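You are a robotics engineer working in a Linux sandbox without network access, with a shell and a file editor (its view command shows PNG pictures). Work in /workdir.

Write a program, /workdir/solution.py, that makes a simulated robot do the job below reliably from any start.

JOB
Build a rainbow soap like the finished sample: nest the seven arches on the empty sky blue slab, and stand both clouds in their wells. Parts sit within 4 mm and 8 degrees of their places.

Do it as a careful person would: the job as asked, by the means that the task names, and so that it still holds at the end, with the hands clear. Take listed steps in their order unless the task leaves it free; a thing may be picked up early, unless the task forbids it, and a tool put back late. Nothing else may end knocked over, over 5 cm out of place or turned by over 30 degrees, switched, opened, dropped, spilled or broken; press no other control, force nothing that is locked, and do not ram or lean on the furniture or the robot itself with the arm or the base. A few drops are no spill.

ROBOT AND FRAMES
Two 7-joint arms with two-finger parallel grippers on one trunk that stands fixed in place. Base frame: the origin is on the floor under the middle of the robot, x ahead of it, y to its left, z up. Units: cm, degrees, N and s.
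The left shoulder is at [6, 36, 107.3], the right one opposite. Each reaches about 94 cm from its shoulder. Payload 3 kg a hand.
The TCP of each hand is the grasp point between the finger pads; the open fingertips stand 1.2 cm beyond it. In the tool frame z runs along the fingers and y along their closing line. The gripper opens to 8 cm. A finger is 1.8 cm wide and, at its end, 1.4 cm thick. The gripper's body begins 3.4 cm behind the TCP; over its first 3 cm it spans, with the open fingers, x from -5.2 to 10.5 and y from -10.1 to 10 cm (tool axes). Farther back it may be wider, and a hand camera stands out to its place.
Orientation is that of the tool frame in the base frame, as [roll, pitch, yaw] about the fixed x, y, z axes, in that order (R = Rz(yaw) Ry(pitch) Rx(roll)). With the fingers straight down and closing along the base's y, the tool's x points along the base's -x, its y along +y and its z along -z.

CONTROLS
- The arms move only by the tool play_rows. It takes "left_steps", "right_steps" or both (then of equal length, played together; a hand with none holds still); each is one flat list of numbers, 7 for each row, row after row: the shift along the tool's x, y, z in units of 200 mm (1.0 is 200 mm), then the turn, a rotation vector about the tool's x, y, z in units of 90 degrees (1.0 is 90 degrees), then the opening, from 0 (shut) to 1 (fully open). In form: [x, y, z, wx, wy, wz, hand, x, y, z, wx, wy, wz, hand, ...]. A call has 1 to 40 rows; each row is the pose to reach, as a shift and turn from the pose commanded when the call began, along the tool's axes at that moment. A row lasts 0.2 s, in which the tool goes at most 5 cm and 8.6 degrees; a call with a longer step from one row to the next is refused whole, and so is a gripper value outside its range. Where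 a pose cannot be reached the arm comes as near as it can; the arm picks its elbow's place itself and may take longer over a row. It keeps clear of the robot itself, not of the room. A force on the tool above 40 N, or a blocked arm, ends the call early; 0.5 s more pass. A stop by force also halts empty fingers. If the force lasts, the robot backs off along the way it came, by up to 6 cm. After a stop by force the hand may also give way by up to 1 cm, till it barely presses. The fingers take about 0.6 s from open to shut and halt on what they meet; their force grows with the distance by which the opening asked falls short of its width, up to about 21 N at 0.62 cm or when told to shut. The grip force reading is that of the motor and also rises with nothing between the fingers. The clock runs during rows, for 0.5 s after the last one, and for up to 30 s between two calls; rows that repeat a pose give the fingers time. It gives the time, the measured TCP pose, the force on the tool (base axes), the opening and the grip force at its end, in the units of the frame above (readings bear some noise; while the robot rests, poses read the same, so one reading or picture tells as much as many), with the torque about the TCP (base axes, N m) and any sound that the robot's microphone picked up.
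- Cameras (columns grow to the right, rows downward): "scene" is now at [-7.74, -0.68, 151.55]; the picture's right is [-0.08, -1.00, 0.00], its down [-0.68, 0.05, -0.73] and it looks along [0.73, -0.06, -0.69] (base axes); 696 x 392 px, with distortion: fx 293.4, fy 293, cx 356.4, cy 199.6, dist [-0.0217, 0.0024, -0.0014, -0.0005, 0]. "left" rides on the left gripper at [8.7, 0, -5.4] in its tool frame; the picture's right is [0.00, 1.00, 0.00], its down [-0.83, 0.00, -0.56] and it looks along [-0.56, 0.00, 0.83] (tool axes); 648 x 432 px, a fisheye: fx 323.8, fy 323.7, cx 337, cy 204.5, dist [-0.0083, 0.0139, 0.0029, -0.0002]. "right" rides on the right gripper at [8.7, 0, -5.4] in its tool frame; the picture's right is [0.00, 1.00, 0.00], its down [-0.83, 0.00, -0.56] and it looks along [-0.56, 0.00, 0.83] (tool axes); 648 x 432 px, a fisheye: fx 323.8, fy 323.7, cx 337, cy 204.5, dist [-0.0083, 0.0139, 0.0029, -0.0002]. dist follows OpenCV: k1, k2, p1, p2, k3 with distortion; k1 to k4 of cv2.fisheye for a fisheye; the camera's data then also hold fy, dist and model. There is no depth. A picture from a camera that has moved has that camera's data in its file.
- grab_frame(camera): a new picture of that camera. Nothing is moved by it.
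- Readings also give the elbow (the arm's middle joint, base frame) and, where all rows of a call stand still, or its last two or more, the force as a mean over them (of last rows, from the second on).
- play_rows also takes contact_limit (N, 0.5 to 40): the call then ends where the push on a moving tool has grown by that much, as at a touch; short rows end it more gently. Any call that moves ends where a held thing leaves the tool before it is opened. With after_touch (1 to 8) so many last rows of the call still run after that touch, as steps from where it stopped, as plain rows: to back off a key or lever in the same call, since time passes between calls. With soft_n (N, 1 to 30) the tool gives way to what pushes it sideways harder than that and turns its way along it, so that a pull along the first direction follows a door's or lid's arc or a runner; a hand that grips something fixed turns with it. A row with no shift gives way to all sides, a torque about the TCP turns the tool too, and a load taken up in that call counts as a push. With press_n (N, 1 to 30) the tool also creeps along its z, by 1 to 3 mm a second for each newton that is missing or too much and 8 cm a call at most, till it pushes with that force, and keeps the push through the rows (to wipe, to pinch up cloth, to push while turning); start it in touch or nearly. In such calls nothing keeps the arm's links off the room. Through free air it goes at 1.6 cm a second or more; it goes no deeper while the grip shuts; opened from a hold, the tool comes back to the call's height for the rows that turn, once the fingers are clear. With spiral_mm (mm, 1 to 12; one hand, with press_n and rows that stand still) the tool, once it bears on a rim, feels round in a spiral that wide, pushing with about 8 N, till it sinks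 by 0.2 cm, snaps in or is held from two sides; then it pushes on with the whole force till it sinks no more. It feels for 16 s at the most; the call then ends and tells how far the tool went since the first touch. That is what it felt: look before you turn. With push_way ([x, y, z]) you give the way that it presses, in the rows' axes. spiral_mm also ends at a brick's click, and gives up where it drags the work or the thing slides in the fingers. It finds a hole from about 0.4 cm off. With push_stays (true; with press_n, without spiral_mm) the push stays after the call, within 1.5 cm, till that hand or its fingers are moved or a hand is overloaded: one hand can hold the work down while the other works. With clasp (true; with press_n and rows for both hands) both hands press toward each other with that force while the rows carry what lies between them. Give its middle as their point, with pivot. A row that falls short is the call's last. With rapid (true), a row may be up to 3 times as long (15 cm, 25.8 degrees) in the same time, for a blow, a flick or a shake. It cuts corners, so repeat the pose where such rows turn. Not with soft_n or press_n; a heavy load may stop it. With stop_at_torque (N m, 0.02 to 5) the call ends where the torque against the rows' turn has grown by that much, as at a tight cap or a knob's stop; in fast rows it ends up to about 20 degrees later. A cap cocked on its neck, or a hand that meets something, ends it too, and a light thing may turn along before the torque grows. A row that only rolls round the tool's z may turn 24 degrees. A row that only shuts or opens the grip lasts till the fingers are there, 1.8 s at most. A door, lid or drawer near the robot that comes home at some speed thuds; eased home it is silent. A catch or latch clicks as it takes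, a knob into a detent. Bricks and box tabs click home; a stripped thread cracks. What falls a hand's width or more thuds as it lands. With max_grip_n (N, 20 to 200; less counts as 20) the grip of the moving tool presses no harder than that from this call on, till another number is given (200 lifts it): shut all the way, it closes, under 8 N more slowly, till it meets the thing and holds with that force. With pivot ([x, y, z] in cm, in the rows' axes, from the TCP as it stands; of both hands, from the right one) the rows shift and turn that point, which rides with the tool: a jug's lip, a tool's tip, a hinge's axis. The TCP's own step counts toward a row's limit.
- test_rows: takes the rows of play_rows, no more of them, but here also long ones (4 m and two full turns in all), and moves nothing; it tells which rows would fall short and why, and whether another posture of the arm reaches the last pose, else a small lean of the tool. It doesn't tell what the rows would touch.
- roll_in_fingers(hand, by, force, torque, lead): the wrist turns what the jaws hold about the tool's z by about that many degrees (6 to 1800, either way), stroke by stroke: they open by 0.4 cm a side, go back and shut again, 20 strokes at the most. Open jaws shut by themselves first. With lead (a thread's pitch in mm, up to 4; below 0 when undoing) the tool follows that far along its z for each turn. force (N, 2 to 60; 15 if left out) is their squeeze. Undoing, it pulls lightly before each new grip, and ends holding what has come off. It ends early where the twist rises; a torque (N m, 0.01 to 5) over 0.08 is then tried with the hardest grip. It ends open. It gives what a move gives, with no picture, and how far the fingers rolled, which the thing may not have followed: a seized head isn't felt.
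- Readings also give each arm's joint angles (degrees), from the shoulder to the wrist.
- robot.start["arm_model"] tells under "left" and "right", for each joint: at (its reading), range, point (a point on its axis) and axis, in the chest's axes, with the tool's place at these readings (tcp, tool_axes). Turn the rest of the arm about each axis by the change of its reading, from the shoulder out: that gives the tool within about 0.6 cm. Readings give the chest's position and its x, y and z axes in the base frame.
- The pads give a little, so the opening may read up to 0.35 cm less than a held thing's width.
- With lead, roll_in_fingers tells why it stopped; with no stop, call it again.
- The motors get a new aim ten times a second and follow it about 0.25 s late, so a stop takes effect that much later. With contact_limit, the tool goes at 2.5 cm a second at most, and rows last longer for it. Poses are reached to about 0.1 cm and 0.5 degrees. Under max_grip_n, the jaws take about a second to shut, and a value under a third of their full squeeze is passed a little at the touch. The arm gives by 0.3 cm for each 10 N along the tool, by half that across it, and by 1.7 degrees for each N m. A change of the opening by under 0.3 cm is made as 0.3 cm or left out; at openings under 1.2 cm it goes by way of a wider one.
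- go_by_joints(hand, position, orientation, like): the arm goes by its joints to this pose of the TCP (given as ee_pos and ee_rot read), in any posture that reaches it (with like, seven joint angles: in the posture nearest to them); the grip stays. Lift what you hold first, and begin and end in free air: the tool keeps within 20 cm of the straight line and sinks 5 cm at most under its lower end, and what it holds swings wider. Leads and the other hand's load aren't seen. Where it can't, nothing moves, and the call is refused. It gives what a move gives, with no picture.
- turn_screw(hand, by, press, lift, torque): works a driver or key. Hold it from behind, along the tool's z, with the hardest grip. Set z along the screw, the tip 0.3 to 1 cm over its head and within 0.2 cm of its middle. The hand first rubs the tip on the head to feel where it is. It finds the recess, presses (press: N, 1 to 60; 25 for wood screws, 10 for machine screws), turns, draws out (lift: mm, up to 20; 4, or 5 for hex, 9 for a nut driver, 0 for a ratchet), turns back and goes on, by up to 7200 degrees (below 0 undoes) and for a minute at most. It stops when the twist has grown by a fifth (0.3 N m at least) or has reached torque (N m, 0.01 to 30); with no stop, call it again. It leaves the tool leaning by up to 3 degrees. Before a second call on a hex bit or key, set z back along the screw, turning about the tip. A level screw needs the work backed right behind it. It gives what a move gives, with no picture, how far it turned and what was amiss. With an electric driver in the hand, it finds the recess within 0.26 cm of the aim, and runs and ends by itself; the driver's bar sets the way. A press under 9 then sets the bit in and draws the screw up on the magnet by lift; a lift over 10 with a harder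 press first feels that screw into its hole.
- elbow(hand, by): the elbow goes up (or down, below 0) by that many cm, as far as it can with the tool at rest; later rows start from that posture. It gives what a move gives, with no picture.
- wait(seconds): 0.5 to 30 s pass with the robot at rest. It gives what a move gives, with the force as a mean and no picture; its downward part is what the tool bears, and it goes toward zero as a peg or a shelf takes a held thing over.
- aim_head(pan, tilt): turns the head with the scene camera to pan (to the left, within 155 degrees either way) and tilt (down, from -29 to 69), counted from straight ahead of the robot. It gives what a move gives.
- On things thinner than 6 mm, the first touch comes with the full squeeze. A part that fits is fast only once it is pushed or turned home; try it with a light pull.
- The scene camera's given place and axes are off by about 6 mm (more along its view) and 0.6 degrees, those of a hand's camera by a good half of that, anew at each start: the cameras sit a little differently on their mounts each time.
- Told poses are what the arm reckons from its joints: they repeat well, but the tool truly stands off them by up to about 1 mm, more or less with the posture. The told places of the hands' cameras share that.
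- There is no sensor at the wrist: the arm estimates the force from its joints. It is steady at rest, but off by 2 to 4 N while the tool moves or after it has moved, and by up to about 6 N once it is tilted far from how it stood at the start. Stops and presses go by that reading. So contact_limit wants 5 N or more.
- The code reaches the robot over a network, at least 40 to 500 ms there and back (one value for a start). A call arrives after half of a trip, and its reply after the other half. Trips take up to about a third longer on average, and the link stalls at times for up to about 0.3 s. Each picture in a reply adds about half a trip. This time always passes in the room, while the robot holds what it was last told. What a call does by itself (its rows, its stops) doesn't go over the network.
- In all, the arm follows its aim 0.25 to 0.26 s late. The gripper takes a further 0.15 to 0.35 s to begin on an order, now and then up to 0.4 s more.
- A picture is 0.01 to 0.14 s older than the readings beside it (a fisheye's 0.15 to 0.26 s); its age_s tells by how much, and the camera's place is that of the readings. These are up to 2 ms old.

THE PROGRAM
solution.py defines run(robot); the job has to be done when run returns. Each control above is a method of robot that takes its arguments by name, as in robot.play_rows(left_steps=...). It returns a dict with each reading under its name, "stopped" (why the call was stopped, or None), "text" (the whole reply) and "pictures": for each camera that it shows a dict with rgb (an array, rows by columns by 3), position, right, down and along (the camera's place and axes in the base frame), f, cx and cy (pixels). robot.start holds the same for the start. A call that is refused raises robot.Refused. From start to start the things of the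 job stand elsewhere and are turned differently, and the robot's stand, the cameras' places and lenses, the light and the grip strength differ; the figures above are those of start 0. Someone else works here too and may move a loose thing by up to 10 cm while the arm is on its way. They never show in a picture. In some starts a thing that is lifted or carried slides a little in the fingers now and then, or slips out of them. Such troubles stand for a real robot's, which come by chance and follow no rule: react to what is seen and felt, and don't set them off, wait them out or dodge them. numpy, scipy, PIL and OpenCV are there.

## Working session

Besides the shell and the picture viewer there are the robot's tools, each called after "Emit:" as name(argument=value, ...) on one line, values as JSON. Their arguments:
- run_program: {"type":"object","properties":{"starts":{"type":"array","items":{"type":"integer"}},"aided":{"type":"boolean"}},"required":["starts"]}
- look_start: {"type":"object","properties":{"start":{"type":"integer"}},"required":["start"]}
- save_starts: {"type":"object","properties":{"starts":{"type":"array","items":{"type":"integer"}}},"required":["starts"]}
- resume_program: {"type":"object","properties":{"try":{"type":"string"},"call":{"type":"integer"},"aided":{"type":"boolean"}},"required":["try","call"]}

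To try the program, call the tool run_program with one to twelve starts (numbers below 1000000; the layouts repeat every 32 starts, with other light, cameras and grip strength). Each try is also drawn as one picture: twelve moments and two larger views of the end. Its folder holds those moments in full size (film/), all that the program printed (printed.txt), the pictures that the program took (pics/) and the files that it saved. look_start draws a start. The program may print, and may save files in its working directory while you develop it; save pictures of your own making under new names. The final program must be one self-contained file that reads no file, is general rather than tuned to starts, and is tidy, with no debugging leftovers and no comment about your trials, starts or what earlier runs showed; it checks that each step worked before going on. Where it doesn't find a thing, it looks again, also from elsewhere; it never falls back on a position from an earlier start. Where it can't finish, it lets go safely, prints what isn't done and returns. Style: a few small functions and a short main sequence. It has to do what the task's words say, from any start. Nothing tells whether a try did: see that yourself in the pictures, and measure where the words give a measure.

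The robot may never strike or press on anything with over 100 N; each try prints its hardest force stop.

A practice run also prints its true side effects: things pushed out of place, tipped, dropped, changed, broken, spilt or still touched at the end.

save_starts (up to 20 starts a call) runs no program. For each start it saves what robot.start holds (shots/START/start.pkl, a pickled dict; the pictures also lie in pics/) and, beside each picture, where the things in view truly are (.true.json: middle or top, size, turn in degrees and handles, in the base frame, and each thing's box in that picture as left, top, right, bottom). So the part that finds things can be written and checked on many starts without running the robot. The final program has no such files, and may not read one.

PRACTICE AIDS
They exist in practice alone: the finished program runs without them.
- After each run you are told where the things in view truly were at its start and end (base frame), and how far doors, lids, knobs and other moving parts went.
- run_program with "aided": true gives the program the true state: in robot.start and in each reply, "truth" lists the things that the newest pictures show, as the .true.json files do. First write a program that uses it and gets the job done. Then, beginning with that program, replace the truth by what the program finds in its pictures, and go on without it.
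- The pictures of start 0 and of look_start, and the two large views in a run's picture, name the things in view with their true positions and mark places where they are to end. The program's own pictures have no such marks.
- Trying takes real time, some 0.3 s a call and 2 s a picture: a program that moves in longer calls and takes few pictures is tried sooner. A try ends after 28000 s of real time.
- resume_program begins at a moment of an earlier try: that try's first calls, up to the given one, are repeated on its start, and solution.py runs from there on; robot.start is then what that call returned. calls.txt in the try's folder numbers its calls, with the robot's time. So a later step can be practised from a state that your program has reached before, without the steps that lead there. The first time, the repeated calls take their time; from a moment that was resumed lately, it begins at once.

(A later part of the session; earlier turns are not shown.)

```bash
cd /workdir && cat src/a_geometry.py
```

```text
"""Build the rainbow soap: nest seven arches on the empty slab, then stand two clouds in its wells.

Things are found by colour in the hand cameras and measured by fitting their outlines.
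Lengths are in cm and angles in degrees. A pose is a 4 x 4 matrix. A thing's own frame has
its origin in the middle of its foot, x along its length, y along its depth and z up.
"""
from collections import namedtuple
from contextlib import suppress
from functools import lru_cache
from itertools import islice, product

import cv2
import numpy as np
from numpy.linalg import inv, norm
from scipy.ndimage import gaussian_filter, maximum_filter
from scipy.spatial.transform import Rotation

# The soap.
RADII = dict(purple=1.40, blue=2.06, teal=2.72, green=3.38, yellow=4.04, orange=4.70, red=5.36)
WALL, DEPTH = 0.6, 3.4                          # of every arch
CLOUD_LENGTH, CLOUD_DEPTH = 4.0, 1.4
CLOUD_ROLLS = (-147, -90, 90, 147)              # a fallen cloud may stand on two lobes or on one end
SLAB_LENGTH, SLAB_DEPTH, RIM, FLOOR = 13.18, 7.16, 1.69, 1.39
RECESS = (0.0, 1.19, 5.42, 1.74)                # middle and half size on the slab's top
WELLS = ((-3.7, -2.17, 2.04, 0.74), (3.7, -2.17, 2.04, 0.74))

# Ranges of hue and saturation, once the table top is balanced to WOOD.
WOOD = np.array([1.0, 0.76, 0.35])
COLOURS = dict(red=(-15, 14, 0.3, 1), orange=(14, 31, 0.4, 1), yellow=(45, 70, 0.45, 1),
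               green=(85, 145, 0.25, 1), teal=(148, 183, 0.35, 1), blue=(210, 245, 0.3, 1),
               purple=(248, 325, 0.2, 1), sky=(70, 212, 0, 0.6), white=(-30, 150, 0, 0.47),
               dusk=(212, 380, 0, 0.45), wooden=(28, 50, 0.5, 0.85), wood=(32, 44, 0.55, 0.85))
IN_SHADE = dict(sky="white", blue="dusk", purple="dusk")

# The robot.
TIP = 1.2                                       # fingertips beyond the TCP
OPEN = 8.0
SPARE, LET_GO = 1.2, 0.8                        # opening beyond a part's width, to take it and to leave it
HOOK = 7.0                                      # opening at which both fingertips fit into the recess
TOUCH = 15                                      # N
BITE = 0.6                                      # how far the fingertips reach over an arch's wall
PAD = (0.966, 0.913, -0.52, 0.88)               # half width, thickness, top and tip of a finger pad
LEANS = (0, -8, 8, -15, 15, -22, 22, -30, 30, -38, 38)
STEEP_LEANS = (42, 62, 90, 118, 152)
ARM_LENGTH, WRIST_BACK, WRIST_ASIDE, WRIST_ROLL = 71.9, 20.7, 8.8, 158
ATTEMPTS, MISSES = 30, 4                        # fresh beginnings; failed grips in a row before a part is dragged
X, Y, Z = np.eye(3)


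# ---------------------------------------------------------------- poses

def frame(shift=(0, 0, 0), turn=(0, 0, 0)):
    """The pose with this position and rotation vector."""
    pose = np.eye(4)
    pose[:3, :3] = cv2.Rodrigues(np.radians(np.asarray(turn, float)))[0]
    pose[:3, 3] = shift
    return pose


def apply(pose, points):
    return points @ pose[:3, :3].T + pose[:3, 3]


def offset(start, end):
    """Shift and rotation vector from one pose to another, in the axes of the first."""
    step = inv(start) @ end
    return np.r_[step[:3, 3], Rotation.from_matrix(step[:3, :3]).as_rotvec(degrees=True)]


def nudged(pose, step, axes=np.eye(3)):
    """The pose shifted and turned about its own origin, along the given axes."""
    result = frame(turn=axes @ step[3:]) @ pose
    result[:3, 3] = pose[:3, 3] + axes @ step[:3]
    return result


def raised(pose, height):
    return frame(height * Z) @ pose


def landing(pose):
    """Poses that come down to this one in ever shorter steps."""
    return [raised(pose, height) for height in (0.6, 0.4, 0.25, 0.15, 0.1, 0.05)]


def pointing_down(position, yaw, lean=0):
    """A tool pose whose camera looks towards yaw; the fingers lean that way too."""
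    return frame(position, yaw * Z) @ frame(turn=(180 - lean) * Y)


def direction(start, end):
    """The level unit vector from one point towards another, and its yaw."""
    x, y = (end - start)[:2]
    return np.array([x, y, 0]) / np.hypot(x, y), np.degrees(np.arctan2(y, x))


def best_of(results):
    return max(results, key=lambda result: result[0], default=(0, None))


FACINGS = (frame(), frame(turn=180 * Z))
DRAWN_BACK = frame(-2 * Z)


# ---------------------------------------------------------------- shapes

class Shape:
    """A solid: its signed distance, points on its surface and the edges to look for.

    An edge sample holds five vectors: its point, its direction, a direction into the solid
    and the normals of its two faces. With no second normal it is the border of a dark face.
    """

    def __init__(self, distance, points, edges=np.zeros((0, 5, 3))):
        self.distance, self.points, self.edges = distance, points, edges
        self.middle = (points.min(0) + points.max(0)) / 2
        self.radius = norm(points - self.middle, axis=1).max()

    def joined(self, other, pose):
        """This shape with another one standing on it."""
        back = inv(pose)
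        return Shape(lambda p: np.minimum(self.distance(p), other.distance(apply(back, p))),
                     np.vstack([self.points, apply(pose, other.points)]), self.edges)


def between(start, end, spacing=0.35):
    """Evenly spaced points from start up to, but without, end."""
    return np.linspace(start, end, int(norm(np.subtract(end, start)) / spacing) + 1, endpoint=False)


def arc(x, z, radius, start, end):
    angles = np.radians(np.linspace(start, end, int(abs(end - start) / 6) + 1))
    return np.c_[x + radius * np.cos(angles), z + radius * np.sin(angles)]


def prism(profile, depth):
    """The solid whose counter-clockwise (x, z) profile is drawn out along y."""
    profile = np.asarray(profile, float)
    cell, low = 0.025, profile.min(0) - 4
    size = ((profile.max(0) + 4 - low) / cell).astype(int)
    inside = cv2.fillPoly(np.zeros(size[::-1], np.uint8), [np.int32(np.round((profile - low) / cell))], 1)
    field = cell * (cv2.distanceTransform(1 - inside, cv2.DIST_L2, 5) - cv2.distanceTransform(inside, cv2.DIST_L2, 5))

    def distance(points):
        index = np.clip((points[..., ::2] - low) / cell + 0.5, 0, size - 1).astype(int)
        return np.maximum(field[index[..., 1], index[..., 0]], np.abs(points[..., 1]) - depth / 2)

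    ring = np.insert(np.vstack([between(a, b) for a, b in zip(profile, np.roll(profile, -1, 0))]), 1, 0, axis=1)
    chords = np.roll(ring, -1, 0) - ring
    along = chords / norm(chords, axis=1, keepdims=True)
    normal, across = np.cross(Y, along), np.tile(Y, (len(ring), 1))
    before = np.roll(normal, 1, 0)
    edges = [np.stack([ring + chords / 2 + side * depth / 2 * Y, along, -normal - side * Y, normal, side * across], 1)
             for side in (-1, 1)]
    edges += [np.stack([ring + y * Y, across, -normal - before, normal, before], 1)
              for y in np.linspace(0.15 - depth / 2, depth / 2 - 0.15, int(depth / 0.3))]
    edges, face = np.vstack(edges), low + 14 * cell * np.argwhere(inside[::14, ::14].T)
    faces = [np.insert(face, 1, side * depth / 2, axis=1) for side in (-1, 1)]
    return Shape(distance, np.vstack([edges[:, 0], *faces]), edges)


def dark_border(start, end, inward, normal, spacing=0.35):
    points = between(start, end, spacing)[1:]
    along = np.subtract(end, start) / norm(np.subtract(end, start))
    return np.array([[point, along, inward, normal, np.zeros(3)] for point in points])


def box_distance(points, boxes):
    """Distance to the nearest of some boxes, each given by its low and high corner."""
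    points = points[..., None, :]
    return np.maximum(boxes[:, 0] - points, points - boxes[:, 1]).max(-1).min(-1)


def block(length, depth, height):
    return prism([(-length / 2, 0), (length / 2, 0), (length / 2, height), (-length / 2, height)], depth)


def arch_shape(radius):
    return prism(np.vstack([arc(0, 0, radius, 0, 180), arc(0, 0, radius - WALL, 180, 0)]), DEPTH)


def cloud_shape():
    lobes = [arc(1.15, 1.1, 0.85, 0, 90), arc(0, 1.55, 1.1, 22, 158), arc(-1.15, 1.1, 0.85, 90, 180)]
    shape = prism(np.vstack([[(-CLOUD_LENGTH / 2, 0), (CLOUD_LENGTH / 2, 0)], *lobes]), CLOUD_DEPTH)
    shape.points = np.vstack([shape.points, shape.middle])      # so that two clouds in one place overlap
    return shape


def slab_shape():
    solid = block(SLAB_LENGTH, SLAB_DEPTH, RIM)
    holes = np.array([[(x - a, y - b, FLOOR), (x + a, y + b, RIM + 9)] for x, y, a, b in (RECESS, *WELLS)])
    walls = []
    for (x0, y0, _), (x1, y1, _) in holes:
        for z, inward in ((RIM, -Z), (FLOOR, Z)):
            walls += [dark_border((x0, y, z), (x1, y, z), inward, normal) for y, normal in ((y0, Y), (y1, -Y))]
            walls += [dark_border((x, y0, z), (x, y1, z), inward, normal) for x, normal in ((x0, X), (x1, -X))]
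    walls = np.vstack(walls)
    walls = walls[np.abs(walls[:, 0, 0]) > 1.2]           # the core breaks the walls in the middle
    points = solid.points - np.outer(box_distance(solid.points, holes) < 0, (RIM - FLOOR) * Z)
    edges = np.vstack([solid.edges, walls])
    return Shape(lambda p: np.maximum(solid.distance(p), -box_distance(p, holes)), points, edges)


def soap_shape(parts):
    """The slab with these parts in their seats."""
    shape = slab_shape()
    for part in [part for part in parts if part.radius][-1:]:
        shape = shape.joined(prism(arc(0, 0, part.radius, 0, 180), DEPTH), part.seat)
    for part in [part for part in parts if not part.radius]:
        shape = shape.joined(part.shape, part.seat)
    return shape


@lru_cache
def hand_shape(opening, with_camera=True):
    """Fingers, body, side box and camera in the tool frame."""
    y = opening / 2
    finger = np.array([[(-0.9, y, -0.7), (0.9, y + 1.4, TIP)], [(-1, y + 0.8, -1.4), (1, y + 2.0, -0.6)],
                       [(-1.1, y + 0.8, -3.4), (1.1, y + 2.7, -1.3)]])
    boxes = np.vstack([finger, np.sort(finger * (1, -1, 1), axis=1),
                       [[(-2.1, -10.3, -5), (2.1, 10.3, -3.4)], [(-2.9, -10.3, -12), (2.9, 10.3, -5)],
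                        [(-5.3, -2, -9), (-2, 2, -4.4)], [(7.2, -1.8, -9), (10.8, 1.8, -4.8)]]])
    boxes = boxes if with_camera else boxes[:-1]
    return Shape(lambda p: box_distance(p, boxes), np.array([corner for box in boxes for corner in product(*box.T)]))


def pads_shape(opening):
    """The borders of the black finger pads, as the hand's own camera sees them."""
    (x, thick, top, tip), edges = PAD, []
    for side in (-1, 1):
        near, far = side * (opening / 2 + 0.2), side * (opening / 2 + thick)
        edges += [dark_border((x, near, tip), (x, far, tip), -Z, X, 0.08),
                  dark_border((-x, near, top), (-x, far, top), X, -Z, 0.08),
                  dark_border((x, far, tip), (x, far, top), -side * Y, X, 0.15),
                  dark_border((x, far, top), (-x, far, top), -side * Y, -Z, 0.15)]
    edges = np.vstack(edges)
    return Shape(lambda p: np.ones(p.shape[:-1]), edges[:, 0], edges)


class Thing:
    def __init__(self, name, colour, shape, pose=None):
        self.name, self.colour, self.shape, self.pose = name, colour, shape, pose
        self.lost_at = None

    def upright(self):
        return self.pose[2, 2] > 0.7

    def lose(self):
        self.pose, self.lost_at = None, self.middle()

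    def at(self, pose):
        return Thing(self.name, self.colour, self.shape, pose)

    def points(self):
        return apply(self.pose, self.shape.points)

    def middle(self):
        return apply(self.pose, self.shape.middle)

    def gap(self, others):
        """How near the other things come, up to 4; below zero they reach into this one."""
        back, middle = inv(self.pose), self.middle()
        near = [other for other in others if norm(other.middle() - middle) < self.shape.radius + other.shape.radius + 4]
        return min([self.shape.distance(apply(back @ other.pose, other.shape.points)).min() for other in near] + [4])

    def covers(self, spot):
        """Whether this thing stands on that spot of the table."""
        return self.shape.distance(apply(inv(self.pose), spot + 0.5 * Z)) < 0.3

    def hides(self, points, eye, margin):
        """Which of the points lie behind this thing, or within margin of that, as seen from eye."""
        back, middle, radius = inv(self.pose), self.shape.middle, self.shape.radius + 0.3
        points, eye = apply(back, points), apply(back, eye)
        length = norm(eye - points, axis=1)
        rays = (eye - points) / length[:, None]
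        nearest = ((middle - points) * rays).sum(1)
        close = norm(points + nearest[:, None] * rays - middle, axis=1) < radius
        way = np.clip(nearest[close, None] + np.arange(-radius, radius, 0.3), 0.1, length[close, None])
        hidden = np.zeros(len(points), bool)
        hidden[close] = self.shape.distance(points[close, None] + way[..., None] * rays[close, None]).min(1) < margin
        return hidden


# The tool's pose on a part, the part's width there, how the part is tilted to be set down, and a cost.
Grip = namedtuple("Grip", "pose width tilt cost")


class Part(Thing):
    """An arch (with its radius) or a cloud, its seat on the slab and the ways to hold it."""

    def __init__(self, colour, hole):
        self.radius, self.hole, self.seat = RADII.get(colour), hole, frame((*hole[:2], FLOOR))
        self.placed, self.tries, self.misses = False, 0, 0
        if self.radius:
            super().__init__(colour + " arch", colour, arch_shape(self.radius))
        else:
            super().__init__("cloud", colour, cloud_shape())
        self.foot = self.shape.points[:, :2].max(0)
        self.on_face = frame(self.foot[1] * Z + self.shape.middle[2] * Y, 90 * X)
        rolls = () if self.radius else CLOUD_ROLLS
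        self.stances = [facing @ self.on_face for facing in FACINGS]
        self.stances += [self.rolled(roll)[0] for roll in (0, *(rolls or [180]))]
        legs = (-1, 1) if 2 * self.foot[0] + SPARE > OPEN else (0,)
        faces, ends = ([hold(lean) for lean in LEANS] for hold in (self.by_faces, self.by_ends))
        self.seating_grips = faces if self.radius else ends
        self.grips = faces + (ends[:1] if self.radius else ends) * (legs == (0,))
        self.grips += [self.by_ends(side * lean, leg) for side, lean, leg in product((-1, 1), STEEP_LEANS, legs)]
        for side in () if self.radius else (-1, 1):
            self.grips += [self.by_flanks(roll, side) for roll in rolls] + [self.by_height(side)]
            self.grips += [ends[0]._replace(pose=frame(0.6 * side * Y) @ ends[0].pose, cost=1)]     # beside a wall

    def rolled(self, roll):
        """The pose and the size of the part when it stands on its edge, rolled by this angle."""
        turn = frame(turn=roll * Y)
        points = apply(turn, self.shape.points)
        low, high = points.min(0), points.max(0)
        return frame((-(low[0] + high[0]) / 2, 0, -low[2])) @ turn, high - low

    def by_faces(self, lean):
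        pose = pointing_down((0, 0, 0), 0, lean) @ frame(-((self.radius or 1.8) - BITE + TIP) * Z)
        return Grip(pose, 2 * self.foot[1], frame(), abs(lean) / 40)

    def by_ends(self, lean, leg=0):
        """A grip on both ends, or on one leg of a large arch. With a steep lean it rights a fallen part."""
        side = np.sign(lean) if abs(lean) > 40 else 0
        height = 0.35 if abs(lean) > 90 or (self.radius and not side) else 0.85     # where it is widest
        middle = (leg * (self.foot[0] - WALL / 2), -side * max(0.2, self.foot[1] - 1), height)
        edge = side * self.foot[1] * Y
        tilt = frame(edge, -12 * side * X) @ frame(-edge) if abs(lean) < 90 else frame()
        return Grip(pointing_down(middle, 90, lean) @ frame(-1.1 * Z), WALL + 0.3 if leg else 2 * self.foot[0],
                    tilt, abs(lean) / 40 + bool(self.radius))

    def by_flanks(self, roll, side):
        """A grip on a cloud that has rolled over. It is let go leaning, and sinks onto its face."""
        (stance, size), edge = self.rolled(roll), -self.foot[1] * Y
        pose = inv(stance) @ pointing_down((0, 0, size[2] / 2), 90 * side, -30 * side)
        return Grip(pose, size[0], inv(stance) @ frame(edge, -30 * X) @ frame(-edge) @ stance, 1)

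    def by_height(self, side):
        """A grip from foot to top, on a cloud that lies on its face."""
        pose = frame(self.shape.middle, 90 * Y) @ frame(-0.85 * Z) @ self.by_ends(90 * side).pose
        return Grip(pose, 2 * self.shape.middle[2], frame(), 2)

    def sits(self, slab):
        """Whether the part stands in its seat, either way round. At first an arch must be right down in it."""
        highest = 0.12 if self.radius and self.tries < 3 else 0.25
        errors = [offset(slab.pose @ self.seat @ facing, self.pose) for facing in FACINGS if self.pose is not None]
        return any(error[2] < highest and norm(error[:2]) < 0.35 and norm(error[3:]) < 6 for error in errors)

    def way_in(self, shoulder):
        """Poses on the slab by which the part goes in: one corner first, which finds the walls by touch."""
        corner = np.sign(shoulder[:2] - self.seat[:2, 3])
        corner[1] = corner[1] if self.radius else -1
        snug = corner * (np.abs(self.hole[2:] - self.foot) < 0.2)
        pivot, tilt = np.r_[corner * self.foot, 0], np.degrees(np.arctan(0.2 / self.foot)) * snug

        def pose(x, y, z, tilted):
            turn = frame(turn=tilted[0] * tilt[0] * Y) @ frame(turn=-tilted[1] * tilt[1] * X)
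            return self.seat @ frame(pivot + np.r_[snug * (x, y), z]) @ turn @ frame(-pivot)

        along = [pose(0.18, -0.18, 0.05, (1, 1)), pose(0.12, -0.18, 0.05, (0, 1))] if snug[0] else []
        return [pose(-0.18, -0.18, 0.8, (1, 1)), pose(-0.18, -0.18, 0.05, (1, 1)), *along,
                pose(0.12, 0.18, 0.05, (0, 1)), pose(0.12, 0.12, 0.05, (0, 0)), pose(0.12, 0.12, -0.02, (0, 0))]
```

```bash
cd /workdir && cat src/b_vision.py src/c_arm.py
```

```text
# ---------------------------------------------------------------- seeing

CELL = 0.4
GRID = np.stack(np.meshgrid(np.arange(35, 115, CELL), np.arange(-60, 60, CELL), 0, indexing="ij"), -1)[:, :, 0]
# How freely a fit may shift and turn a thing.
LEVEL, STANDING, LOOSE = (2, 2, 0, 0, 0, 30), (2, 2, 1, 0, 0, 30), (2, 2, 1, 15, 15, 30)
# How far each round of a fit looks for edges.
FINE, WIDE, COARSE = (0.4, 0.2, 0.1, 0), (0.8, 0.4, 0.2, 0.1, 0), (1.2, 0.8, 0.4, 0.2, 0.1, 0)
GOOD, SURE = 0.42, 0.8                          # shares of edges that agree in a true fit, and in no false one


class View:
    """One picture of a hand camera, with the tool pose and the opening at which it was taken."""

    def __init__(self, arm, picture):
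        self.arm, self.lens, self.tool, self.opening = arm, picture, arm.pose, arm.width
        self.rgb = cv2.GaussianBlur(np.float32(picture["rgb"]) / 255, (0, 0), 0.8)
        self.hand = Thing("hand", None, hand_shape(self.opening, with_camera=False), self.tool)

    def camera(self):
        return self.tool @ self.arm.mount

    def project(self, points, camera=None):
        local = apply(inv(self.camera() if camera is None else camera), points)
        aside = norm(local[..., :2], axis=-1, keepdims=True) + 1e-9
        angle = np.arctan2(aside, local[..., 2:])
        bent = angle * np.polyval([*self.lens["dist"][3::-1], 1], angle ** 2)
        return local[..., :2] / aside * bent * (self.lens["f"], self.lens["fy"]) + (self.lens["cx"], self.lens["cy"])

    def shows(self, pixels, margin=4):
        height, width = self.rgb.shape[:2]
        in_circle = norm(pixels - (self.lens["cx"], self.lens["cy"]), axis=-1) < 1.02 * self.lens["f"]
        return in_circle & ((pixels > margin) & (pixels < (width - margin, height - margin))).all(-1)

    def masked(self, pixels):
        """Which of the pixels lie level with the fingers, or beyond them."""
        return pixels[..., 1] > self.project(np.array([1, 0, TIP]), self.arm.mount)[1]

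    def read(self, pixels):
        """The colours at a table of pixels."""
        return cv2.remap(self.rgb, np.float32(pixels), None, cv2.INTER_LINEAR, borderMode=cv2.BORDER_REPLICATE)

    def sees(self, points, others=()):
        """Which of the points lie in the picture and clear of the hand and the other things."""
        seen = self.shows(self.project(points))
        for other in (self.hand, *others):
            seen[seen] = ~other.hides(points[seen], self.camera()[:3, 3], 0.12)
        return seen

    def has_colour(self, colour, pixels):
        balanced = self.read(pixels) * np.float32(self.arm.balance)
        hue, saturation, _ = cv2.split(cv2.cvtColor(balanced, cv2.COLOR_RGB2HSV))
        low, high, palest, deepest = COLOURS[colour]
        found = ((hue - low) % 360 <= high - low) & (saturation >= palest) & (saturation <= deepest)
        return found | (saturation < 0.08) if colour == "white" else found


class Outline:
    """The edges of a thing that a view should show, each paired with the edge found near it."""

    def __init__(self, view, thing, others, reach):
        self.view, edges = view, thing.shape.edges
        eye = view.camera()[:3, 3]
        sight = apply(inv(thing.pose), eye) - edges[:, 0]
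        facing = np.einsum("nij,nj->ni", edges[:, 3:], sight) / norm(sight, axis=1, keepdims=True)
        edges = edges[np.where(edges[:, 4].any(1), facing.prod(1) < 0, facing[:, 0] > 0.2)]
        edges = edges[~thing.hides(apply(thing.pose, edges[:, 0]), eye, -0.06)]
        self.whole = len(edges)
        if thing.colour:
            edges = edges[view.sees(apply(thing.pose, edges[:, 0]), others)]
        self.count, self.points, self.sure = len(edges), edges[:, 0], np.zeros(0, bool)
        self.normals = self.targets = np.zeros((0, 2))
        self.reach = max(2.5, round(reach * view.lens["f"] / norm(sight, axis=1).mean()))
        if self.count:
            self.search(thing, edges)

    def search(self, thing, edges):
        """Look along each edge's normal for a step in colour, best one from the thing's own."""
        pixels, ahead, inner = (self.view.project(apply(thing.pose, edges[:, 0] + step))
                                for step in (0, 0.02 * edges[:, 1], 0.02 * edges[:, 2]))
        normals = (ahead - pixels)[:, ::-1] * (1, -1)
        normals *= np.sign(((pixels - inner) * normals).sum(1, keepdims=True))
        normals /= norm(normals, axis=1, keepdims=True) + 1e-9
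        way = np.arange(-self.reach - 2.5, self.reach + 2.6, 0.5)
        probes = pixels[:, None] + way[:, None] * normals[:, None]
        colours, dark = self.view.read(probes), ~edges[:, 4].any(1, keepdims=True)
        change = colours[:, 2:] - colours[:, :-2]
        strength = np.where(dark, change.sum(2) / 3 ** 0.5, norm(change, axis=2))
        own = self.view.has_colour(thing.colour or "white", probes)
        if thing.colour in IN_SHADE:
            own |= self.view.has_colour(IN_SHADE[thing.colour], probes)
        darker = (colours[:, 10:].sum(2) < 0.7 * colours[:, :-10].sum(2)) & (thing.colour == "white")
        sure = dark | (maximum_filter(own, (1, 5))[:, :-10] & (maximum_filter(~own, (1, 5))[:, 10:] | darker))
        peaks = (strength[:, 4:-4] >= strength[:, 3:-5]) & (strength[:, 4:-4] > strength[:, 5:-3])
        score = peaks * strength[:, 4:-4] * np.exp(-0.5 * (way[5:-5] / self.reach) ** 2) * np.where(sure, 1, 0.2)
        best, rows = score.argmax(1), np.arange(len(edges))
        before, peak, after = (strength[rows, best + k] for k in (3, 4, 5))
        where = way[best + 5] + 0.25 * (after - before) / np.maximum(2 * peak - before - after, 1e-6)
        found = score[rows, best] > 0.01
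        self.points, self.normals, self.sure = self.points[found], normals[found], sure[rows, best][found]
        self.targets = (pixels + where[:, None] * normals)[found]

    def misfit(self, pose, camera=None):
        """How far the edges, with the thing at this pose, stand outside those found; 3 is the reach."""
        pixels = self.view.project(apply(pose, self.points), camera)
        return ((pixels - self.targets) * self.normals).sum(1) * 3 / self.reach


def solve(misfit, prior, freedom):
    """Robust least squares for a small step; freedom is the spread allowed about the prior."""
    freedom = np.asarray(freedom, float)
    free, step = np.flatnonzero(freedom), np.zeros(len(freedom))
    errors, stiffness = misfit(step), freedom[free] ** -2
    slopes = np.array([misfit(0.01 * unit) - errors for unit in np.eye(len(step))[free]]).T / 0.01
    for _ in range(5):
        weighted = slopes.T / (1 + (errors + slopes @ step[free]) ** 2)
        pull = stiffness * prior[free] - weighted @ errors
        step[free] = np.linalg.solve(weighted @ slopes + np.diag(stiffness), pull)
    return step


def fit(thing, views, others=(), freedom=LEVEL, reaches=WIDE, axes=np.eye(3)):
    """Fit the thing's outline to the views. Gives the share of its edges that agree, and the pose."""
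    pose, total = thing.pose, np.zeros(6)
    for reach in reaches:
        outlines = [Outline(view, thing.at(pose), others, reach) for view in views]
        step = solve(lambda s: np.hstack([line.misfit(nudged(pose, s, axes)) for line in outlines]), -total, freedom)
        pose, total = nudged(pose, step, axes), total + step
    agreeing = sum((line.sure & (np.abs(line.misfit(pose)) < 1.8)).sum() for line in outlines)
    return agreeing / max(sum(line.count for line in outlines), 0.3 * outlines[0].whole), pose


def find_pads(views):
    """A first camera mount: the shift that puts the pads' borders on steps from dark to light."""
    arm, shifts, score = views[0].arm, np.array(list(product(np.arange(-1, 1.01, 0.1), repeat=3))), 0
    for view in views:
        edges = pads_shape(view.opening).edges
        probes = (edges[:, 0] + depth * edges[:, 2] - shifts[:, None] for depth in (-0.15, 0.15))
        outer, inner = (view.read(view.project(points, arm.mount)).mean(2) + 0.05 for points in probes)
        score += np.clip(np.log(outer / inner), -0.3, 0.3).mean(1)
    arm.mount = frame(shifts[score.argmax()]) @ arm.mount


def calibrate(views, slab=None, others=()):
    """Refine an arm's camera mount from its finger pads and, if given, from the slab."""
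    arm, total = views[0].arm, np.zeros(12)
    freedom = (0.3,) * 3 + (0.1,) * 3 + ((1, 1, 1, 0, 0, 5) if slab else (0,) * 6)
    for reach in (0.2, 0.1, 0, 0):
        pads = [Outline(view, Thing("pads", None, pads_shape(view.opening), view.tool), [], reach) for view in views]
        slabs = [Outline(view, slab, others, 2 * reach) for view in views if slab]

        def misfit(step):
            mount = nudged(arm.mount, step[:6])
            return np.hstack([line.misfit(np.eye(4), mount) for line in pads]
                             + [line.misfit(nudged(slab.pose, step[6:]), line.view.tool @ mount) for line in slabs])

        step = solve(misfit, -total, freedom)
        arm.mount, total = nudged(arm.mount, step[:6]), total + step
        if slab:
            slab.pose = nudged(slab.pose, step[6:])


def balance_white(view):
    """Set the arm's colour gains so that the table top comes out as WOOD."""
    pixels = view.project(GRID + (view.tool[2, 3] - 30) * Z)
    wooden = view.read(pixels)[view.has_colour("wooden", pixels) & view.shows(pixels)] + 0.01
    if len(wooden):
        view.arm.balance = WOOD / np.median(wooden / wooden[:, :1], 0)


def colour_map(view, colour, height, ignored=()):
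    """Where the view shows this colour on the level GRID at that height, and where it shows anything."""
    pixels = view.project(GRID + height * Z)
    shown = view.shows(pixels) & ~view.masked(pixels)
    found = view.has_colour(colour, pixels) & shown
    for thing in ignored:
        found[found] = ~thing.hides(GRID[found] + height * Z, view.camera()[:3, 3], 0.3)
    weight = view.read(pixels).min(2) if colour == "white" else 1       # the floor is pale too, but darker
    return weight * found, shown


def find_level(views):
    """The height at which two views agree best on where the soap's colours lie."""
    def agreement(height):
        maps = np.array([[colour_map(view, colour, height)[0] for colour in (*RADII, "sky")] for view in views])
        return (maps.all(0).sum((1, 2)) / (maps.any(0).sum((1, 2)) + 1)).sum()

    rough = max(np.arange(55, 96, 2), key=agreement)
    return max(rough + np.arange(-1.5, 2, 0.5), key=agreement)


def seeds(thing, views, others, level):
    """Spots on the table that show a patch of the thing's colour and size, and no twin of it."""
    twins = [other for other in others if other.name in (thing.name, "sample")]
    found, shown = np.sum([colour_map(view, thing.colour, level + thing.shape.middle[2], twins) for view in views], 0)
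    spread = 1.75 if thing.colour in RADII and thing.lost_at is not None else 1     # a fallen arch shows as a ring
    share, size = found / np.maximum(shown, 1), 0.4 * spread * thing.shape.radius / CELL
    blobs = gaussian_filter(share, size) - gaussian_filter(share, 2 * size)
    peaks = (blobs == maximum_filter(blobs, 2 * size)) & (blobs > 0.04 / spread ** 2)
    return list(GRID[peaks][np.argsort(-blobs[peaks])] + level * Z)[:12 if thing.colour == "white" else 3]


def match(thing, spot, views, others, freedom, stance=np.eye(4), count=2):
    """The best fit of the thing near a spot, at any yaw, in the nearest views."""
    views = sorted(views, key=lambda view: norm(view.camera()[:3, 3] - spot) + 99 * ~view.sees(spot[None] + Z)[0])
    starts = [frame(spot, yaw * Z) @ stance for yaw in range(0, 180, 30)]
    _, pose = best_of(fit(thing.at(start), views[:2], others, freedom, (1.5, 0.8, 0.4)) for start in starts)
    found = thing.at(fit(thing.at(pose), views[:count], others, freedom)[1])
    qualities = [fit(found, [view], others, (0.2, 0.2, 0, 0, 0, 1), (0.4, 0.2, 0))[0] for view in views[:count]]
    return np.mean(qualities) * all(min(found.gap([other]), other.gap([found])) > -0.4 for other in others), found.pose


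def colour_share(thing, views, others=()):
    """How much of the thing the views show, and how much of that has the thing's colour."""
    edges = thing.shape.edges[thing.shape.edges[:, 4].any(1)][::3]
    points, whole, found = apply(thing.pose, edges[:, 0] + 0.15 * edges[:, 2]), 0, []
    for view in views:
        near_side = points[~thing.hides(points, view.camera()[:3, 3], -0.25)]
        whole = max(whole, len(near_side))
        found += list(view.has_colour(thing.colour, view.project(near_side)[None])[0][view.sees(near_side, others)])
    return len(found) / whole, sum(found) / max(len(found), 20)


# ---------------------------------------------------------------- moving

class Trouble(Exception):
    """A step did not work out."""


class Arm:
    def __init__(self, robot, side):
        self.robot, self.side, self.sign = robot, side, 1 if side == "left" else -1
        self.shoulder = np.add(robot.start["chest position"], (6, 36 * self.sign, 0))
        self.load = self.held = self.hold = None    # the part in the fingers, its pose in the tool frame, its grip
        self.read(robot.start)
        self.aim, self.opening, self.balance = self.pose, OPEN, np.ones(3)
        self.rest = pointing_down(self.shoulder + (38, 4 * self.sign, 2), 0)
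        picture = robot.start["pictures"][side]
        axes = Rotation.from_matrix(np.transpose([picture[key] for key in ("right", "down", "along")]))
        self.mount = inv(self.pose) @ frame(picture["position"], axes.as_rotvec(degrees=True))
        self.first_view = View(self, picture)

    def read(self, reply):
        turn = Rotation.from_euler("xyz", reply[self.side + "_ee_rot"], degrees=True)
        self.pose = frame(reply[self.side + "_ee_pos"], turn.as_rotvec(degrees=True))
        self.width, self.twist = reply[self.side + "_gripper_width"], reply[self.side + "_joint angles"][2]
        if self.load:
            self.load.pose = self.pose @ self.held

    def look(self):
        return View(self, self.robot.grab_frame(camera=self.side)["pictures"][self.side])

    def heading(self, pose):
        """The tool's yaw, counted on from the middle of the wrist's range, and that middle."""
        middle = direction(self.shoulder, pose[:3, 3])[1] - 45 * self.sign
        return middle + (np.degrees(np.arctan2(-pose[0, 1], pose[1, 1])) - middle + 180) % 360 - 180, middle

    def slack(self, pose):
        """By how much the pose lies within reach."""
        wrist = pose[:3, 3] - WRIST_BACK * pose[:3, 2] - self.shoulder
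        along = wrist @ pose[:3, 2]
        stretch = np.hypot(along, np.sqrt(wrist @ wrist - along ** 2) - WRIST_ASIDE)
        return min(ARM_LENGTH - stretch, (WRIST_ROLL - abs(np.subtract(*self.heading(pose)))) / 5)

    def line(self, start, end, step):
        """Poses along a straight line, turning the way that keeps the wrist within its range."""
        first, last = self.heading(start)[0], self.heading(end)[0]
        lean = frame(turn=-first * Z) @ start
        tilt = offset(lean, frame(turn=-last * Z) @ end)[3:]
        count = int(max(norm(end[:3, 3] - start[:3, 3]) / step, (abs(last - first) + norm(tilt)) / 8)) + 1
        for share in np.arange(1, count + 1) / count:
            pose = frame(turn=(first + share * (last - first)) * Z) @ lean @ frame(turn=share * tilt)
            pose[:3, 3] = start[:3, 3] + share * (end[:3, 3] - start[:3, 3])
            yield pose

    def play(self, poses, **options):
        """Play one row for each pose. Tells whether the tool got to the last one."""
        rows = [np.r_[offset(self.aim, pose) / (20, 20, 20, 90, 90, 90), self.opening / OPEN] for pose in poses]
        reply = self.robot.play_rows(**{self.side + "_steps": np.ravel(rows).tolist()}, max_grip_n=20, **options)
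        self.read(reply)
        error = offset(poses[-1], self.pose)
        arrived = not reply["stopped"] and norm(error[:3]) < 0.6 and norm(error[3:]) < 3
        self.aim = poses[-1] if arrived else self.pose
        if self.load and ("left the tool" in str(reply["stopped"]) or self.width < self.hold.width - 0.6):
            part, self.load = self.load, None
            part.lose()
            raise Trouble(f"the {part.name} slipped out of the fingers")
        return arrived

    def move(self, *waypoints, step=3, **options):
        poses = [pose for ends in zip((self.aim, *waypoints), waypoints) for pose in self.line(*ends, step)]
        poses += poses[-1:] * 2
        return all(self.play(poses[first:first + 20], **options) for first in range(0, len(poses), 20))

    def settle(self):
        """In free air: raise the elbow if it has sunk, and take up the aim anew if a stop has changed it."""
        if abs(self.twist) > 25:
            self.read(self.robot.elbow(hand=self.side, by=40))
        error = offset(self.aim, self.pose)
        if norm(error[:3]) > 0.17 or norm(error[3:]) > 0.5:
            self.aim = self.pose

    def ease(self, *waypoints, step=0.5):
        """Move slowly, and stop at a touch."""
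        if not self.move(*waypoints, step=step, contact_limit=TOUCH):
            raise Trouble(f"the {self.side} hand was stopped on its way")

    def grip(self, opening):
        self.opening = min(opening, OPEN)
        self.play([self.aim] * 2)

    def let_go(self):
        """Open a little, and draw the fingers back."""
        self.load = None
        self.grip(self.hold.width + LET_GO)
        self.ease(self.aim @ DRAWN_BACK)
```

```bash
cd /workdir && cat src/d_bench.py src/e_plan.py
```

```text
# ---------------------------------------------------------------- the table and what is on it

SURVEYS = ((64, -18, 2, -15), (70, -17, -7, -8), (60, -2, -3, -12))     # from the shoulder; lean
CLUTTER_HEIGHT = 4.8                            # taken for anything on the table that is not soap


class Bench:
    def __init__(self, robot):
        self.arms = [Arm(robot, side) for side in ("right", "left")]
        self.parts = [Part(colour, RECESS) for colour in RADII] + [Part("white", well) for well in WELLS]
        self.slab = Thing("slab", "sky", slab_shape())
        self.sample = Thing("sample", "sky", soap_shape(self.parts))
        self.table = self.clutter = self.room = self.headroom = None

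    def things(self):
        return [self.sample, self.slab, *(part for part in self.parts[::-1] if not part.placed)]

    def others(self, *these):
        return [thing for thing in self.things() if thing.pose is not None and thing not in these]

    def missing(self):
        return [thing for thing in self.things() if thing.pose is None]

    def placed(self):
        return [part for part in self.parts if part.placed]

    def mark(self, part, placed):
        part.placed = placed
        self.slab.shape = soap_shape(self.placed())

    def free_arms(self, spot):
        """The arms with empty fingers, the one nearest to the spot last."""
        return sorted((arm for arm in self.arms if not arm.load), key=lambda arm: -norm(arm.shoulder - spot))

    def room_at(self, points):
        """How far these points all lie from clutter and from the table's edge."""
        cells = np.clip((points[:, :2] - GRID[0, 0, :2]) / CELL + 0.5, 0, np.subtract(self.room.shape, 1)).astype(int)
        return self.room[cells[:, 0], cells[:, 1]].min()

    def above(self, arm, tool):
        """The tool pose, raised if need be so that hand and load pass over the finished soap."""
        lowest = apply(tool, hand_shape(OPEN).points)[:, 2].min()
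        if arm.load:
            lowest = min(lowest, apply(tool @ arm.held, arm.load.shape.points)[:, 2].min())
        return raised(tool, max(0, self.table + FLOOR + RADII["red"] + 1 - lowest)) if self.table else tool

    def park(self, arm):
        if norm(offset(arm.aim, arm.rest)[:3]) > 1:
            arm.move(self.above(arm, arm.aim), arm.rest)
            arm.settle()

    def travel(self, arm, goal):
        """Go over to above the goal, once the other arm is out of the way; if need be, by way of the rest."""
        self.park(self.arms[1 - self.arms.index(arm)])
        for _ in range(2):
            if arm.move(self.above(arm, arm.aim), self.above(arm, goal)):
                return arm.settle()
            self.park(arm)
        raise Trouble(f"the {arm.side} hand did not get there")

    def look_around(self, arm, middle):
        """Three views of a spot, from near by."""
        way, yaw = direction(arm.shoulder, middle)
        spot = middle - way * max(2, norm((middle - arm.shoulder)[:2]) - 77)
        views = []
        for turn in (-75, 0, 75):
            self.travel(arm, pointing_down((*spot[:2], self.table + 13), yaw + turn))
            views.append(arm.look())
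        return views


# ---------------------------------------------------------------- finding things

def survey(bench):
    """Look down on the table, from more and more places, until nothing is missing."""
    views, found = [], []
    for ahead, aside, up, lean in SURVEYS:
        for arm in sorted(bench.arms, key=lambda arm: arm.aim[2, 3]):
            arm.move(bench.above(arm, arm.aim), pointing_down(arm.shoulder + (ahead, aside * arm.sign, up), 0, lean))
        views += [arm.look() for arm in bench.arms]
        if bench.table is None:
            get_bearings(bench, views)
        forget_moved(bench, views, [thing for thing in bench.others() if thing not in found])
        found += [thing for thing in bench.missing() if search(bench, thing, views)]
        if not bench.missing():
            break
    if bench.slab.pose is None:
        raise Trouble("the empty slab was not found")
    if bench.slab in found:
        inspect_slab(bench)
    for part in bench.missing():
        if part is not bench.sample:
            seek(bench, part, views)
    map_clutter(bench, views)


def get_bearings(bench, views):
    for view in views:
        balance_white(view)
        find_pads([view, view.arm.first_view])
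        calibrate([view, view.arm.first_view])
    bench.table = find_level(views) - 1.2
    views += [arm.first_view for arm in bench.arms]


def forget_moved(bench, views, things):
    """Forget the places of those things that should be in plain sight and are not."""
    for thing in things:
        seen, share = colour_share(thing, views, bench.others(thing))
        log("share", thing, share, None, views[0], (round(seen, 2),)) if seen > 0.3 and share < 0.7 else None
        if seen > 0.4 and share < 0.25 and not any(arm.load is thing for arm in bench.arms):
            thing.lose()


def convincing(thing):
    """The quality of fit at which a thing counts as found; much of the clutter is as white as a cloud."""
    return SURE if thing.colour == "white" else GOOD


def search(bench, thing, views):
    """Find a thing that stands on the table and shows well. The sample is known by its red arch."""
    others, table = bench.others(), bench.table
    if thing in bench.parts and thing.lost_at is not None:
        return False
    if thing is bench.sample:
        red = bench.parts[len(RADII) - 1]
        arches = [match(red, spot, views, others, STANDING) for spot in seeds(red, views, others, table + FLOOR)]
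        poses = [(quality, pose @ facing @ inv(red.seat)) for (quality, pose), facing in product(arches, FACINGS)]
        fits = [(quality * colour_share(thing.at(pose), views)[1], pose) for quality, pose in poses]
    else:
        freedom = STANDING if thing is bench.slab else LEVEL
        fits = [match(thing, spot, views, others, freedom) for spot in seeds(thing, views, others, table)]
    quality, pose = best_of(fits)
    log("search", thing, quality, pose, None, sorted(round(float(q), 2) for q, _ in fits)[-3:-1])
    if quality > convincing(thing):
        thing.pose = pose
        bench.table = pose[2, 3] if thing is bench.slab else table
    return thing.pose is not None


def match_fallen(bench, part, spot, views):
    """The best fit of a part that stands or lies near a spot; one that leans has to be clearly better."""
    def on_table(pose):
        return part.at(pose).points()[:, 2].min() > bench.table - 0.5

    def best(base, freedom):
        fits = [match(part, base, views, bench.others(), freedom, stance, 3) for stance in part.stances]
        return best_of((quality * on_table(pose), pose) for quality, pose in fits)

    on_slab = any(slab.covers(spot) for slab in bench.others(*bench.parts))
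    level = best(spot + on_slab * RIM * Z, STANDING if on_slab else LEVEL)
    leaning = best(spot + on_slab * RIM * Z, LOOSE) if level[0] < 0.9 else level
    return leaning if leaning[0] > level[0] + 0.1 else level


def leads(bench, part, views):
    """The likeliest spots for a part, each with its promise. A part lands near where it was lost."""
    spots, lost_at = seeds(part, views, bench.others(), bench.table), [] if part.lost_at is None else [part.lost_at]
    distances = [sum(norm(spot - place) for place in lost_at) for spot in spots]
    found = []
    for index in np.argsort(distances)[:6 if lost_at else None]:
        quality, pose = match_fallen(bench, part, spots[index], views)
        found.append((quality - 0.01 * distances[index], part.at(pose).middle()))
    found.sort(key=lambda lead: -lead[0])
    return found[:1] + [(0, place) for place in lost_at] + found[1:3]


def seek(bench, part, views):
    """Look closely at the likeliest spots for a part that may have fallen, even onto the slab."""
    best = convincing(part), None
    for promise, lead in leads(bench, part, views):
        if best[1] is None or promise > best[0]:
            middle = np.r_[lead[:2], bench.table]
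            near = bench.look_around(bench.free_arms(middle)[-1], middle)
            spots = [spot for spot in seeds(part, near, bench.others(), bench.table) if norm(spot - middle) < 8]
            starts = [middle, *spots[:1]]
            found = best_of(match_fallen(bench, part, start, near) for start in starts)
            if spots and found[0] < convincing(part):
                starts = spots[0] + np.random.normal(0, 0.25 * part.shape.radius, (2, 3)) * (X + Y)
                found = best_of(match_fallen(bench, part, start, near) for start in starts)
            log("seek", part, *found, near[1], (round(float(promise), 2),))
            best = best_of([best, found])
    part.pose = best[1]


def inspect_slab(bench):
    """Look at the slab from near by: which way it faces, how high the table is, how the cameras sit."""
    slab, guess, levels = bench.slab, bench.slab.pose, []
    for arm in bench.free_arms(slab.middle()):
        slab.pose = None
        views = bench.look_around(arm, guess[:3, 3])
        quality, guess = best_of(fit(slab.at(guess @ facing), views, bench.others(), STANDING) for facing in FACINGS)
        if quality < GOOD:
            raise Trouble("the slab is not where it was")
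        slab.pose = guess
        calibrate(views, slab, bench.others(slab))
        levels.append(slab.pose[2, 3])
        log("inspect", slab, quality, slab.pose, views[1], arm.side)
    for thing in bench.others():
        thing.pose = raised(thing.pose, np.mean(levels) - (bench.table if thing in bench.parts else thing.pose[2, 3]))
    bench.table = np.mean(levels)
    refine(bench, bench.others(slab), views)


def refine(bench, things, views):
    """Measure anew those of the things that the views show well."""
    for thing in things:
        quality, pose = fit(thing, views, bench.others(thing), LEVEL, FINE)
        log("refine", thing, quality, pose, views[0], offset(thing.pose, pose))
        if quality > (SURE if thing in bench.parts else GOOD):
            thing.pose = pose


def map_clutter(bench, views):
    """Note where the table is free, and where it is covered by other things than soap."""
    def cover(cells):
        return cv2.fillConvexPoly(np.zeros(GRID.shape[:2], np.uint8), cv2.convexHull(np.int32(cells[:, ::-1] + 0.5)), 1)

    def trimmed(cells, size):
        return cv2.morphologyEx(np.uint8(cells), cv2.MORPH_OPEN, np.ones((size, size)))

    wooden, shown = np.sum([colour_map(view, "wood", bench.table) for view in views], 0)
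    top, bare = cover(np.argwhere(trimmed((wooden == shown) & (shown > 1), 8))), wooden > 0
    for thing in bench.others(*(arm.load for arm in bench.arms)):
        bare |= maximum_filter(cover((thing.points()[:, :2] - GRID[0, 0, :2]) / CELL), 5) > 0
    clutter = trimmed(~bare, 4)
    bench.room, bench.headroom = (CELL * cv2.distanceTransform(free, cv2.DIST_L2, 5)
                                  for free in (top * (1 - clutter), 1 - top * clutter))
    bench.clutter = GRID[::2, ::2][clutter[::2, ::2] > 0] + (bench.table + CLUTTER_HEIGHT) * Z


def locate(bench, thing, view, least=GOOD):
    """Measure a thing anew in a view from near by, unless it is hidden. A lying part shows fewer clear edges."""
    others = bench.others(thing)
    quality, pose = fit(thing, [view], others, LEVEL, WIDE if thing.upright() else FINE)
    if quality < 0.9 and thing in bench.parts:          # a crease may have been taken for the outline
        starts = [pose, *(frame(0.4 * frame(turn=yaw * Z)[:3, 0]) @ pose for yaw in range(0, 360, 60))]
        quality, pose = best_of(fit(thing.at(start), [view], others, LEVEL, FINE[1:]) for start in starts)
    log("locate", thing, quality, pose, view)
    if quality > least * (1 if thing.upright() else 0.6):
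        thing.pose = pose
    elif colour_share(thing, [view], others)[0] > 0.15:
        thing.lose()
        raise Trouble(f"the {thing.name} is not where it was")


def check_neighbours(bench, view, *these):
    """Measure the parts next to the hand anew. Make sure, once for each, that no thing near it has been moved."""
    def within(distance):
        return [thing for thing in bench.others(*these) if norm((thing.middle() - view.tool[:3, 3])[:2]) < distance]

    refine(bench, [thing for thing in within(10) if thing in bench.parts], [view])
    near = [thing for thing in within(20) if thing.lost_at is None]
    forget_moved(bench, [view], near)
    for thing in near:
        if thing.pose is None:
            raise Trouble(f"the {thing.name} has been moved")


# ---------------------------------------------------------------- planning

# A way to move a part: by which arm and grip, and which way round it is at the start and at the goal.
Route = namedtuple("Route", "risk arm grip start_facing goal_facing")
# A way to slide a thing: by which arm, the tool's pose on it, and how far the fingers go before it follows.
Stroke = namedtuple("Stroke", "risk arm tool opening play")


def risk(bench, arm, tool, opening, others, margin=0.6, clearance=0.1):
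    """How near the hand comes to the end of its reach or to things; infinite if it is too near."""
    hand = Thing("hand", None, hand_shape(opening), tool)
    slack = min(arm.slack(tool), arm.slack(tool @ DRAWN_BACK))
    if slack < margin or hand.points()[:, 2].min() < bench.table - 0.1:
        return np.inf
    gap = hand.gap(others)
    near = bench.clutter[norm(bench.clutter - tool[:3, 3], axis=1) < 14]
    clutter = hand.shape.distance(apply(inv(tool), near)).min(initial=1)
    return np.inf if gap < clearance else 3 * max(0, 0.6 - gap) + max(0, 0.3 - clutter) + 0.5 / slack


def safest_facing(bench, arm, poses, grasp, opening, others, margin=0.6):
    """The risk of holding a part at all these poses, and the way round that makes it least."""
    risks = [max(risk(bench, arm, pose @ facing @ grasp, opening, others, margin) for pose in poses)
             for facing in FACINGS]
    return min(risks), FACINGS[np.argmin(risks)]


def seating(part, slab, arm):
    """The most tilted and the last pose of the part on its way in."""
    way = part.way_in(apply(inv(slab), arm.shoulder))
    return [slab @ way[1], slab @ way[-1]]


def holds(bench, start, grips, others):
    """The ways to get hold of a part at this pose, as routes that have no goal yet."""
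    found = []
    for arm, grip in product(bench.arms, grips):
        taking, facing = safest_facing(bench, arm, [start], grip.pose, grip.width + SPARE, others)
        found.append(Route(taking + grip.cost, arm, grip, facing, None))
    return [route for route in found if route.risk < np.inf]


def routes(bench, part, beginnings, goal=None):
    """Those holds that also let the part be set down at a goal, or else in its seat; the best first."""
    found, others = [], bench.others(part)
    for route in beginnings:
        arm, grip = route.arm, route.grip
        goals = seating(part, bench.slab.pose, arm) if goal is None else [goal]
        leaving, facing = safest_facing(bench, arm, goals, grip.tilt @ grip.pose, grip.width + LET_GO, others)
        found.append(route._replace(risk=route.risk + leaving, goal_facing=facing))
    return sorted((route for route in found if route.risk < np.inf), key=lambda route: route.risk)


def routes_to_seat(bench, part, start):
    return routes(bench, part, holds(bench, start, part.seating_grips, bench.others(part)))


def has_room(part, pose, others):
    """Whether the part can come down to this pose with room all round."""
    return all(part.at(raised(pose, height)).gap(others) > 2.4 for height in (0, 2.5))


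def free_spots(bench, part, avoid=()):
    """Spots of bare table with room for the part; first those in easy reach, far from clutter and edge."""
    cells = bench.room[::5, ::5] > part.foot[0] + 1.5
    spots, others = GRID[::5, ::5][cells] + bench.table * Z, [*bench.others(part), *avoid]
    near, far = np.sort([norm(spots - arm.shoulder, axis=1) for arm in bench.arms], 0)
    remote = np.maximum(far, 70) + 2 * np.maximum(near, 80) + 0.3 * norm(spots - part.middle(), axis=1)
    cramped = (2 * np.maximum(0, 14 - bench.headroom) + 1.5 * np.maximum(0, 11 - bench.room))[::5, ::5][cells]
    for spot in spots[np.argsort(remote + cramped)]:
        if not any(other.covers(spot) for other in others):
            poses = [frame(spot, yaw * Z) for yaw in (90, 0, 45, 135)]
            yield from (pose for pose in poses if has_room(part, pose, others))


def choose(part, ways):
    """The best route, or the next ones once it has been tried twice."""
    return ways[part.tries // 2 % len(ways)]


def shifts(bench, part, avoid):
    """Goals on the table, with a route to each: upright, or else lying so that the next grip rights the part."""
    others, spots = bench.others(part), list(islice(free_spots(bench, part, avoid), 160))
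    beginnings = holds(bench, part.pose, part.grips, others)
    for goal in spots:
        ways = routes(bench, part, beginnings, goal)
        if ways and (avoid or routes_to_seat(bench, part, goal)):
            yield goal, choose(part, ways)
    for goal in [spot @ facing @ part.on_face for spot, facing in product(spots[:60], FACINGS) if not part.upright()]:
        ways = routes(bench, part, beginnings, goal) if has_room(part, goal, [*others, *avoid]) else []
        next_holds = holds(bench, goal, part.grips, others) if ways else []
        if any(routes(bench, part, next_holds, spot) for spot in spots[:12]):
            yield goal, choose(part, ways)


def within_reach(bench, pose, margin):
    """Whether every part could be seated, were the slab at this pose."""
    for count, part in enumerate(bench.parts):
        others = [Thing("soap", None, soap_shape(bench.parts[:count]), pose), *bench.others(bench.slab, *bench.parts)]
        risks = (safest_facing(bench, arm, seating(part, pose, arm), grip.pose, grip.width + LET_GO, others, margin)[0]
                 for grip, arm in product(part.seating_grips, bench.arms))
        if all(value == np.inf for value in risks):
            return False
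    return True


def plan_pull(bench):
    """The shortest pull that brings all seats within reach and keeps the slab off the sample and the clutter."""
    slab, fixed = bench.slab, bench.others(bench.slab, *bench.parts)
    ways = [direction(slab.middle(), arm.shoulder)[0] for arm in bench.arms] + [-X]
    for length, way in product(range(2, 16), ways):
        swept = [slab.at(frame(step * way) @ slab.pose) for step in range(1, length + 1)]
        clear = min(thing.gap(fixed) for thing in swept) > 1 and bench.room_at(swept[-1].points()) > 0.5
        if clear and within_reach(bench, swept[-1].pose, 1.8):
            stroke = safest_stroke(bench, slab, length * way, hooks(slab, way), fixed)
            if stroke:
                hand = hand_shape(stroke.opening)
                hands = [Thing("hand", None, hand, thing.pose @ stroke.tool) for thing in (slab, *swept)]
                return length * way, swept, hands
    raise Trouble("the slab cannot be brought within reach")


def plan_drag(bench, part):
    """The short slide that gives a hemmed-in part the most room."""
    def room(way):
        swept = [part.at(frame(share * way) @ part.pose) for share in (0.1, 0.3, 0.6, 1)]
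        return sum(min(thing.gap(bench.others(part)), bench.room_at(thing.points()) - 0.5) for thing in swept)

    return max((4 * frame(turn=yaw * Z)[:3, 0] for yaw in range(0, 360, 15)), key=room)


def hooks(slab, way):
    """Ways to put the fingertips into the slab's recess: spread along it, or else shut, in its leading end."""
    end = (RECESS[2] - 1.5) * np.sign(way @ slab.pose[:3, 0])
    for (x, yaw, opening), turn, lean in product(((0, 90, HOOK), (end, 0, 0)), (0, 180), LEANS):
        tips = pointing_down((x, RECESS[1], FLOOR + 0.08 + 0.9 * abs(np.sin(np.radians(lean)))), yaw + turn, lean)
        yield Stroke(abs(abs(lean) - 15) / 40 + 2 * (not opening), None, tips @ frame(-TIP * Z), opening, 0.7)


def presses(part):
    """Ways to press the shut fingertips lightly on the part's top."""
    points = part.points()
    top = points[points[:, 2] > points[:, 2].max() - 0.05]
    spot = (top.mean(0) if part.upright() else top[norm(top - top.mean(0), axis=1).argmin()]) - 0.3 * Z
    for yaw, lean in product(range(0, 360, 30), LEANS[::2]):
        tool = pointing_down(spot, yaw, lean) @ frame((-0.9 * np.sign(lean), 0, -TIP))
        yield Stroke(abs(lean) / 40, None, inv(part.pose) @ tool, 0, 0)


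def safest_stroke(bench, thing, way, strokes, others):
    """The stroke, with its arm, that is safest all along the way, if there is one."""
    found = []
    for stroke, arm in product(strokes, bench.arms):
        tools = (frame(share * way) @ thing.pose @ stroke.tool for share in (0, 0.5, 1))
        worst = max(risk(bench, arm, tool, stroke.opening, others) for tool in tools)
        found.append(stroke._replace(risk=stroke.risk + worst, arm=arm))
    return min((stroke for stroke in found if stroke.risk < np.inf), key=lambda stroke: stroke.risk, default=None)
```

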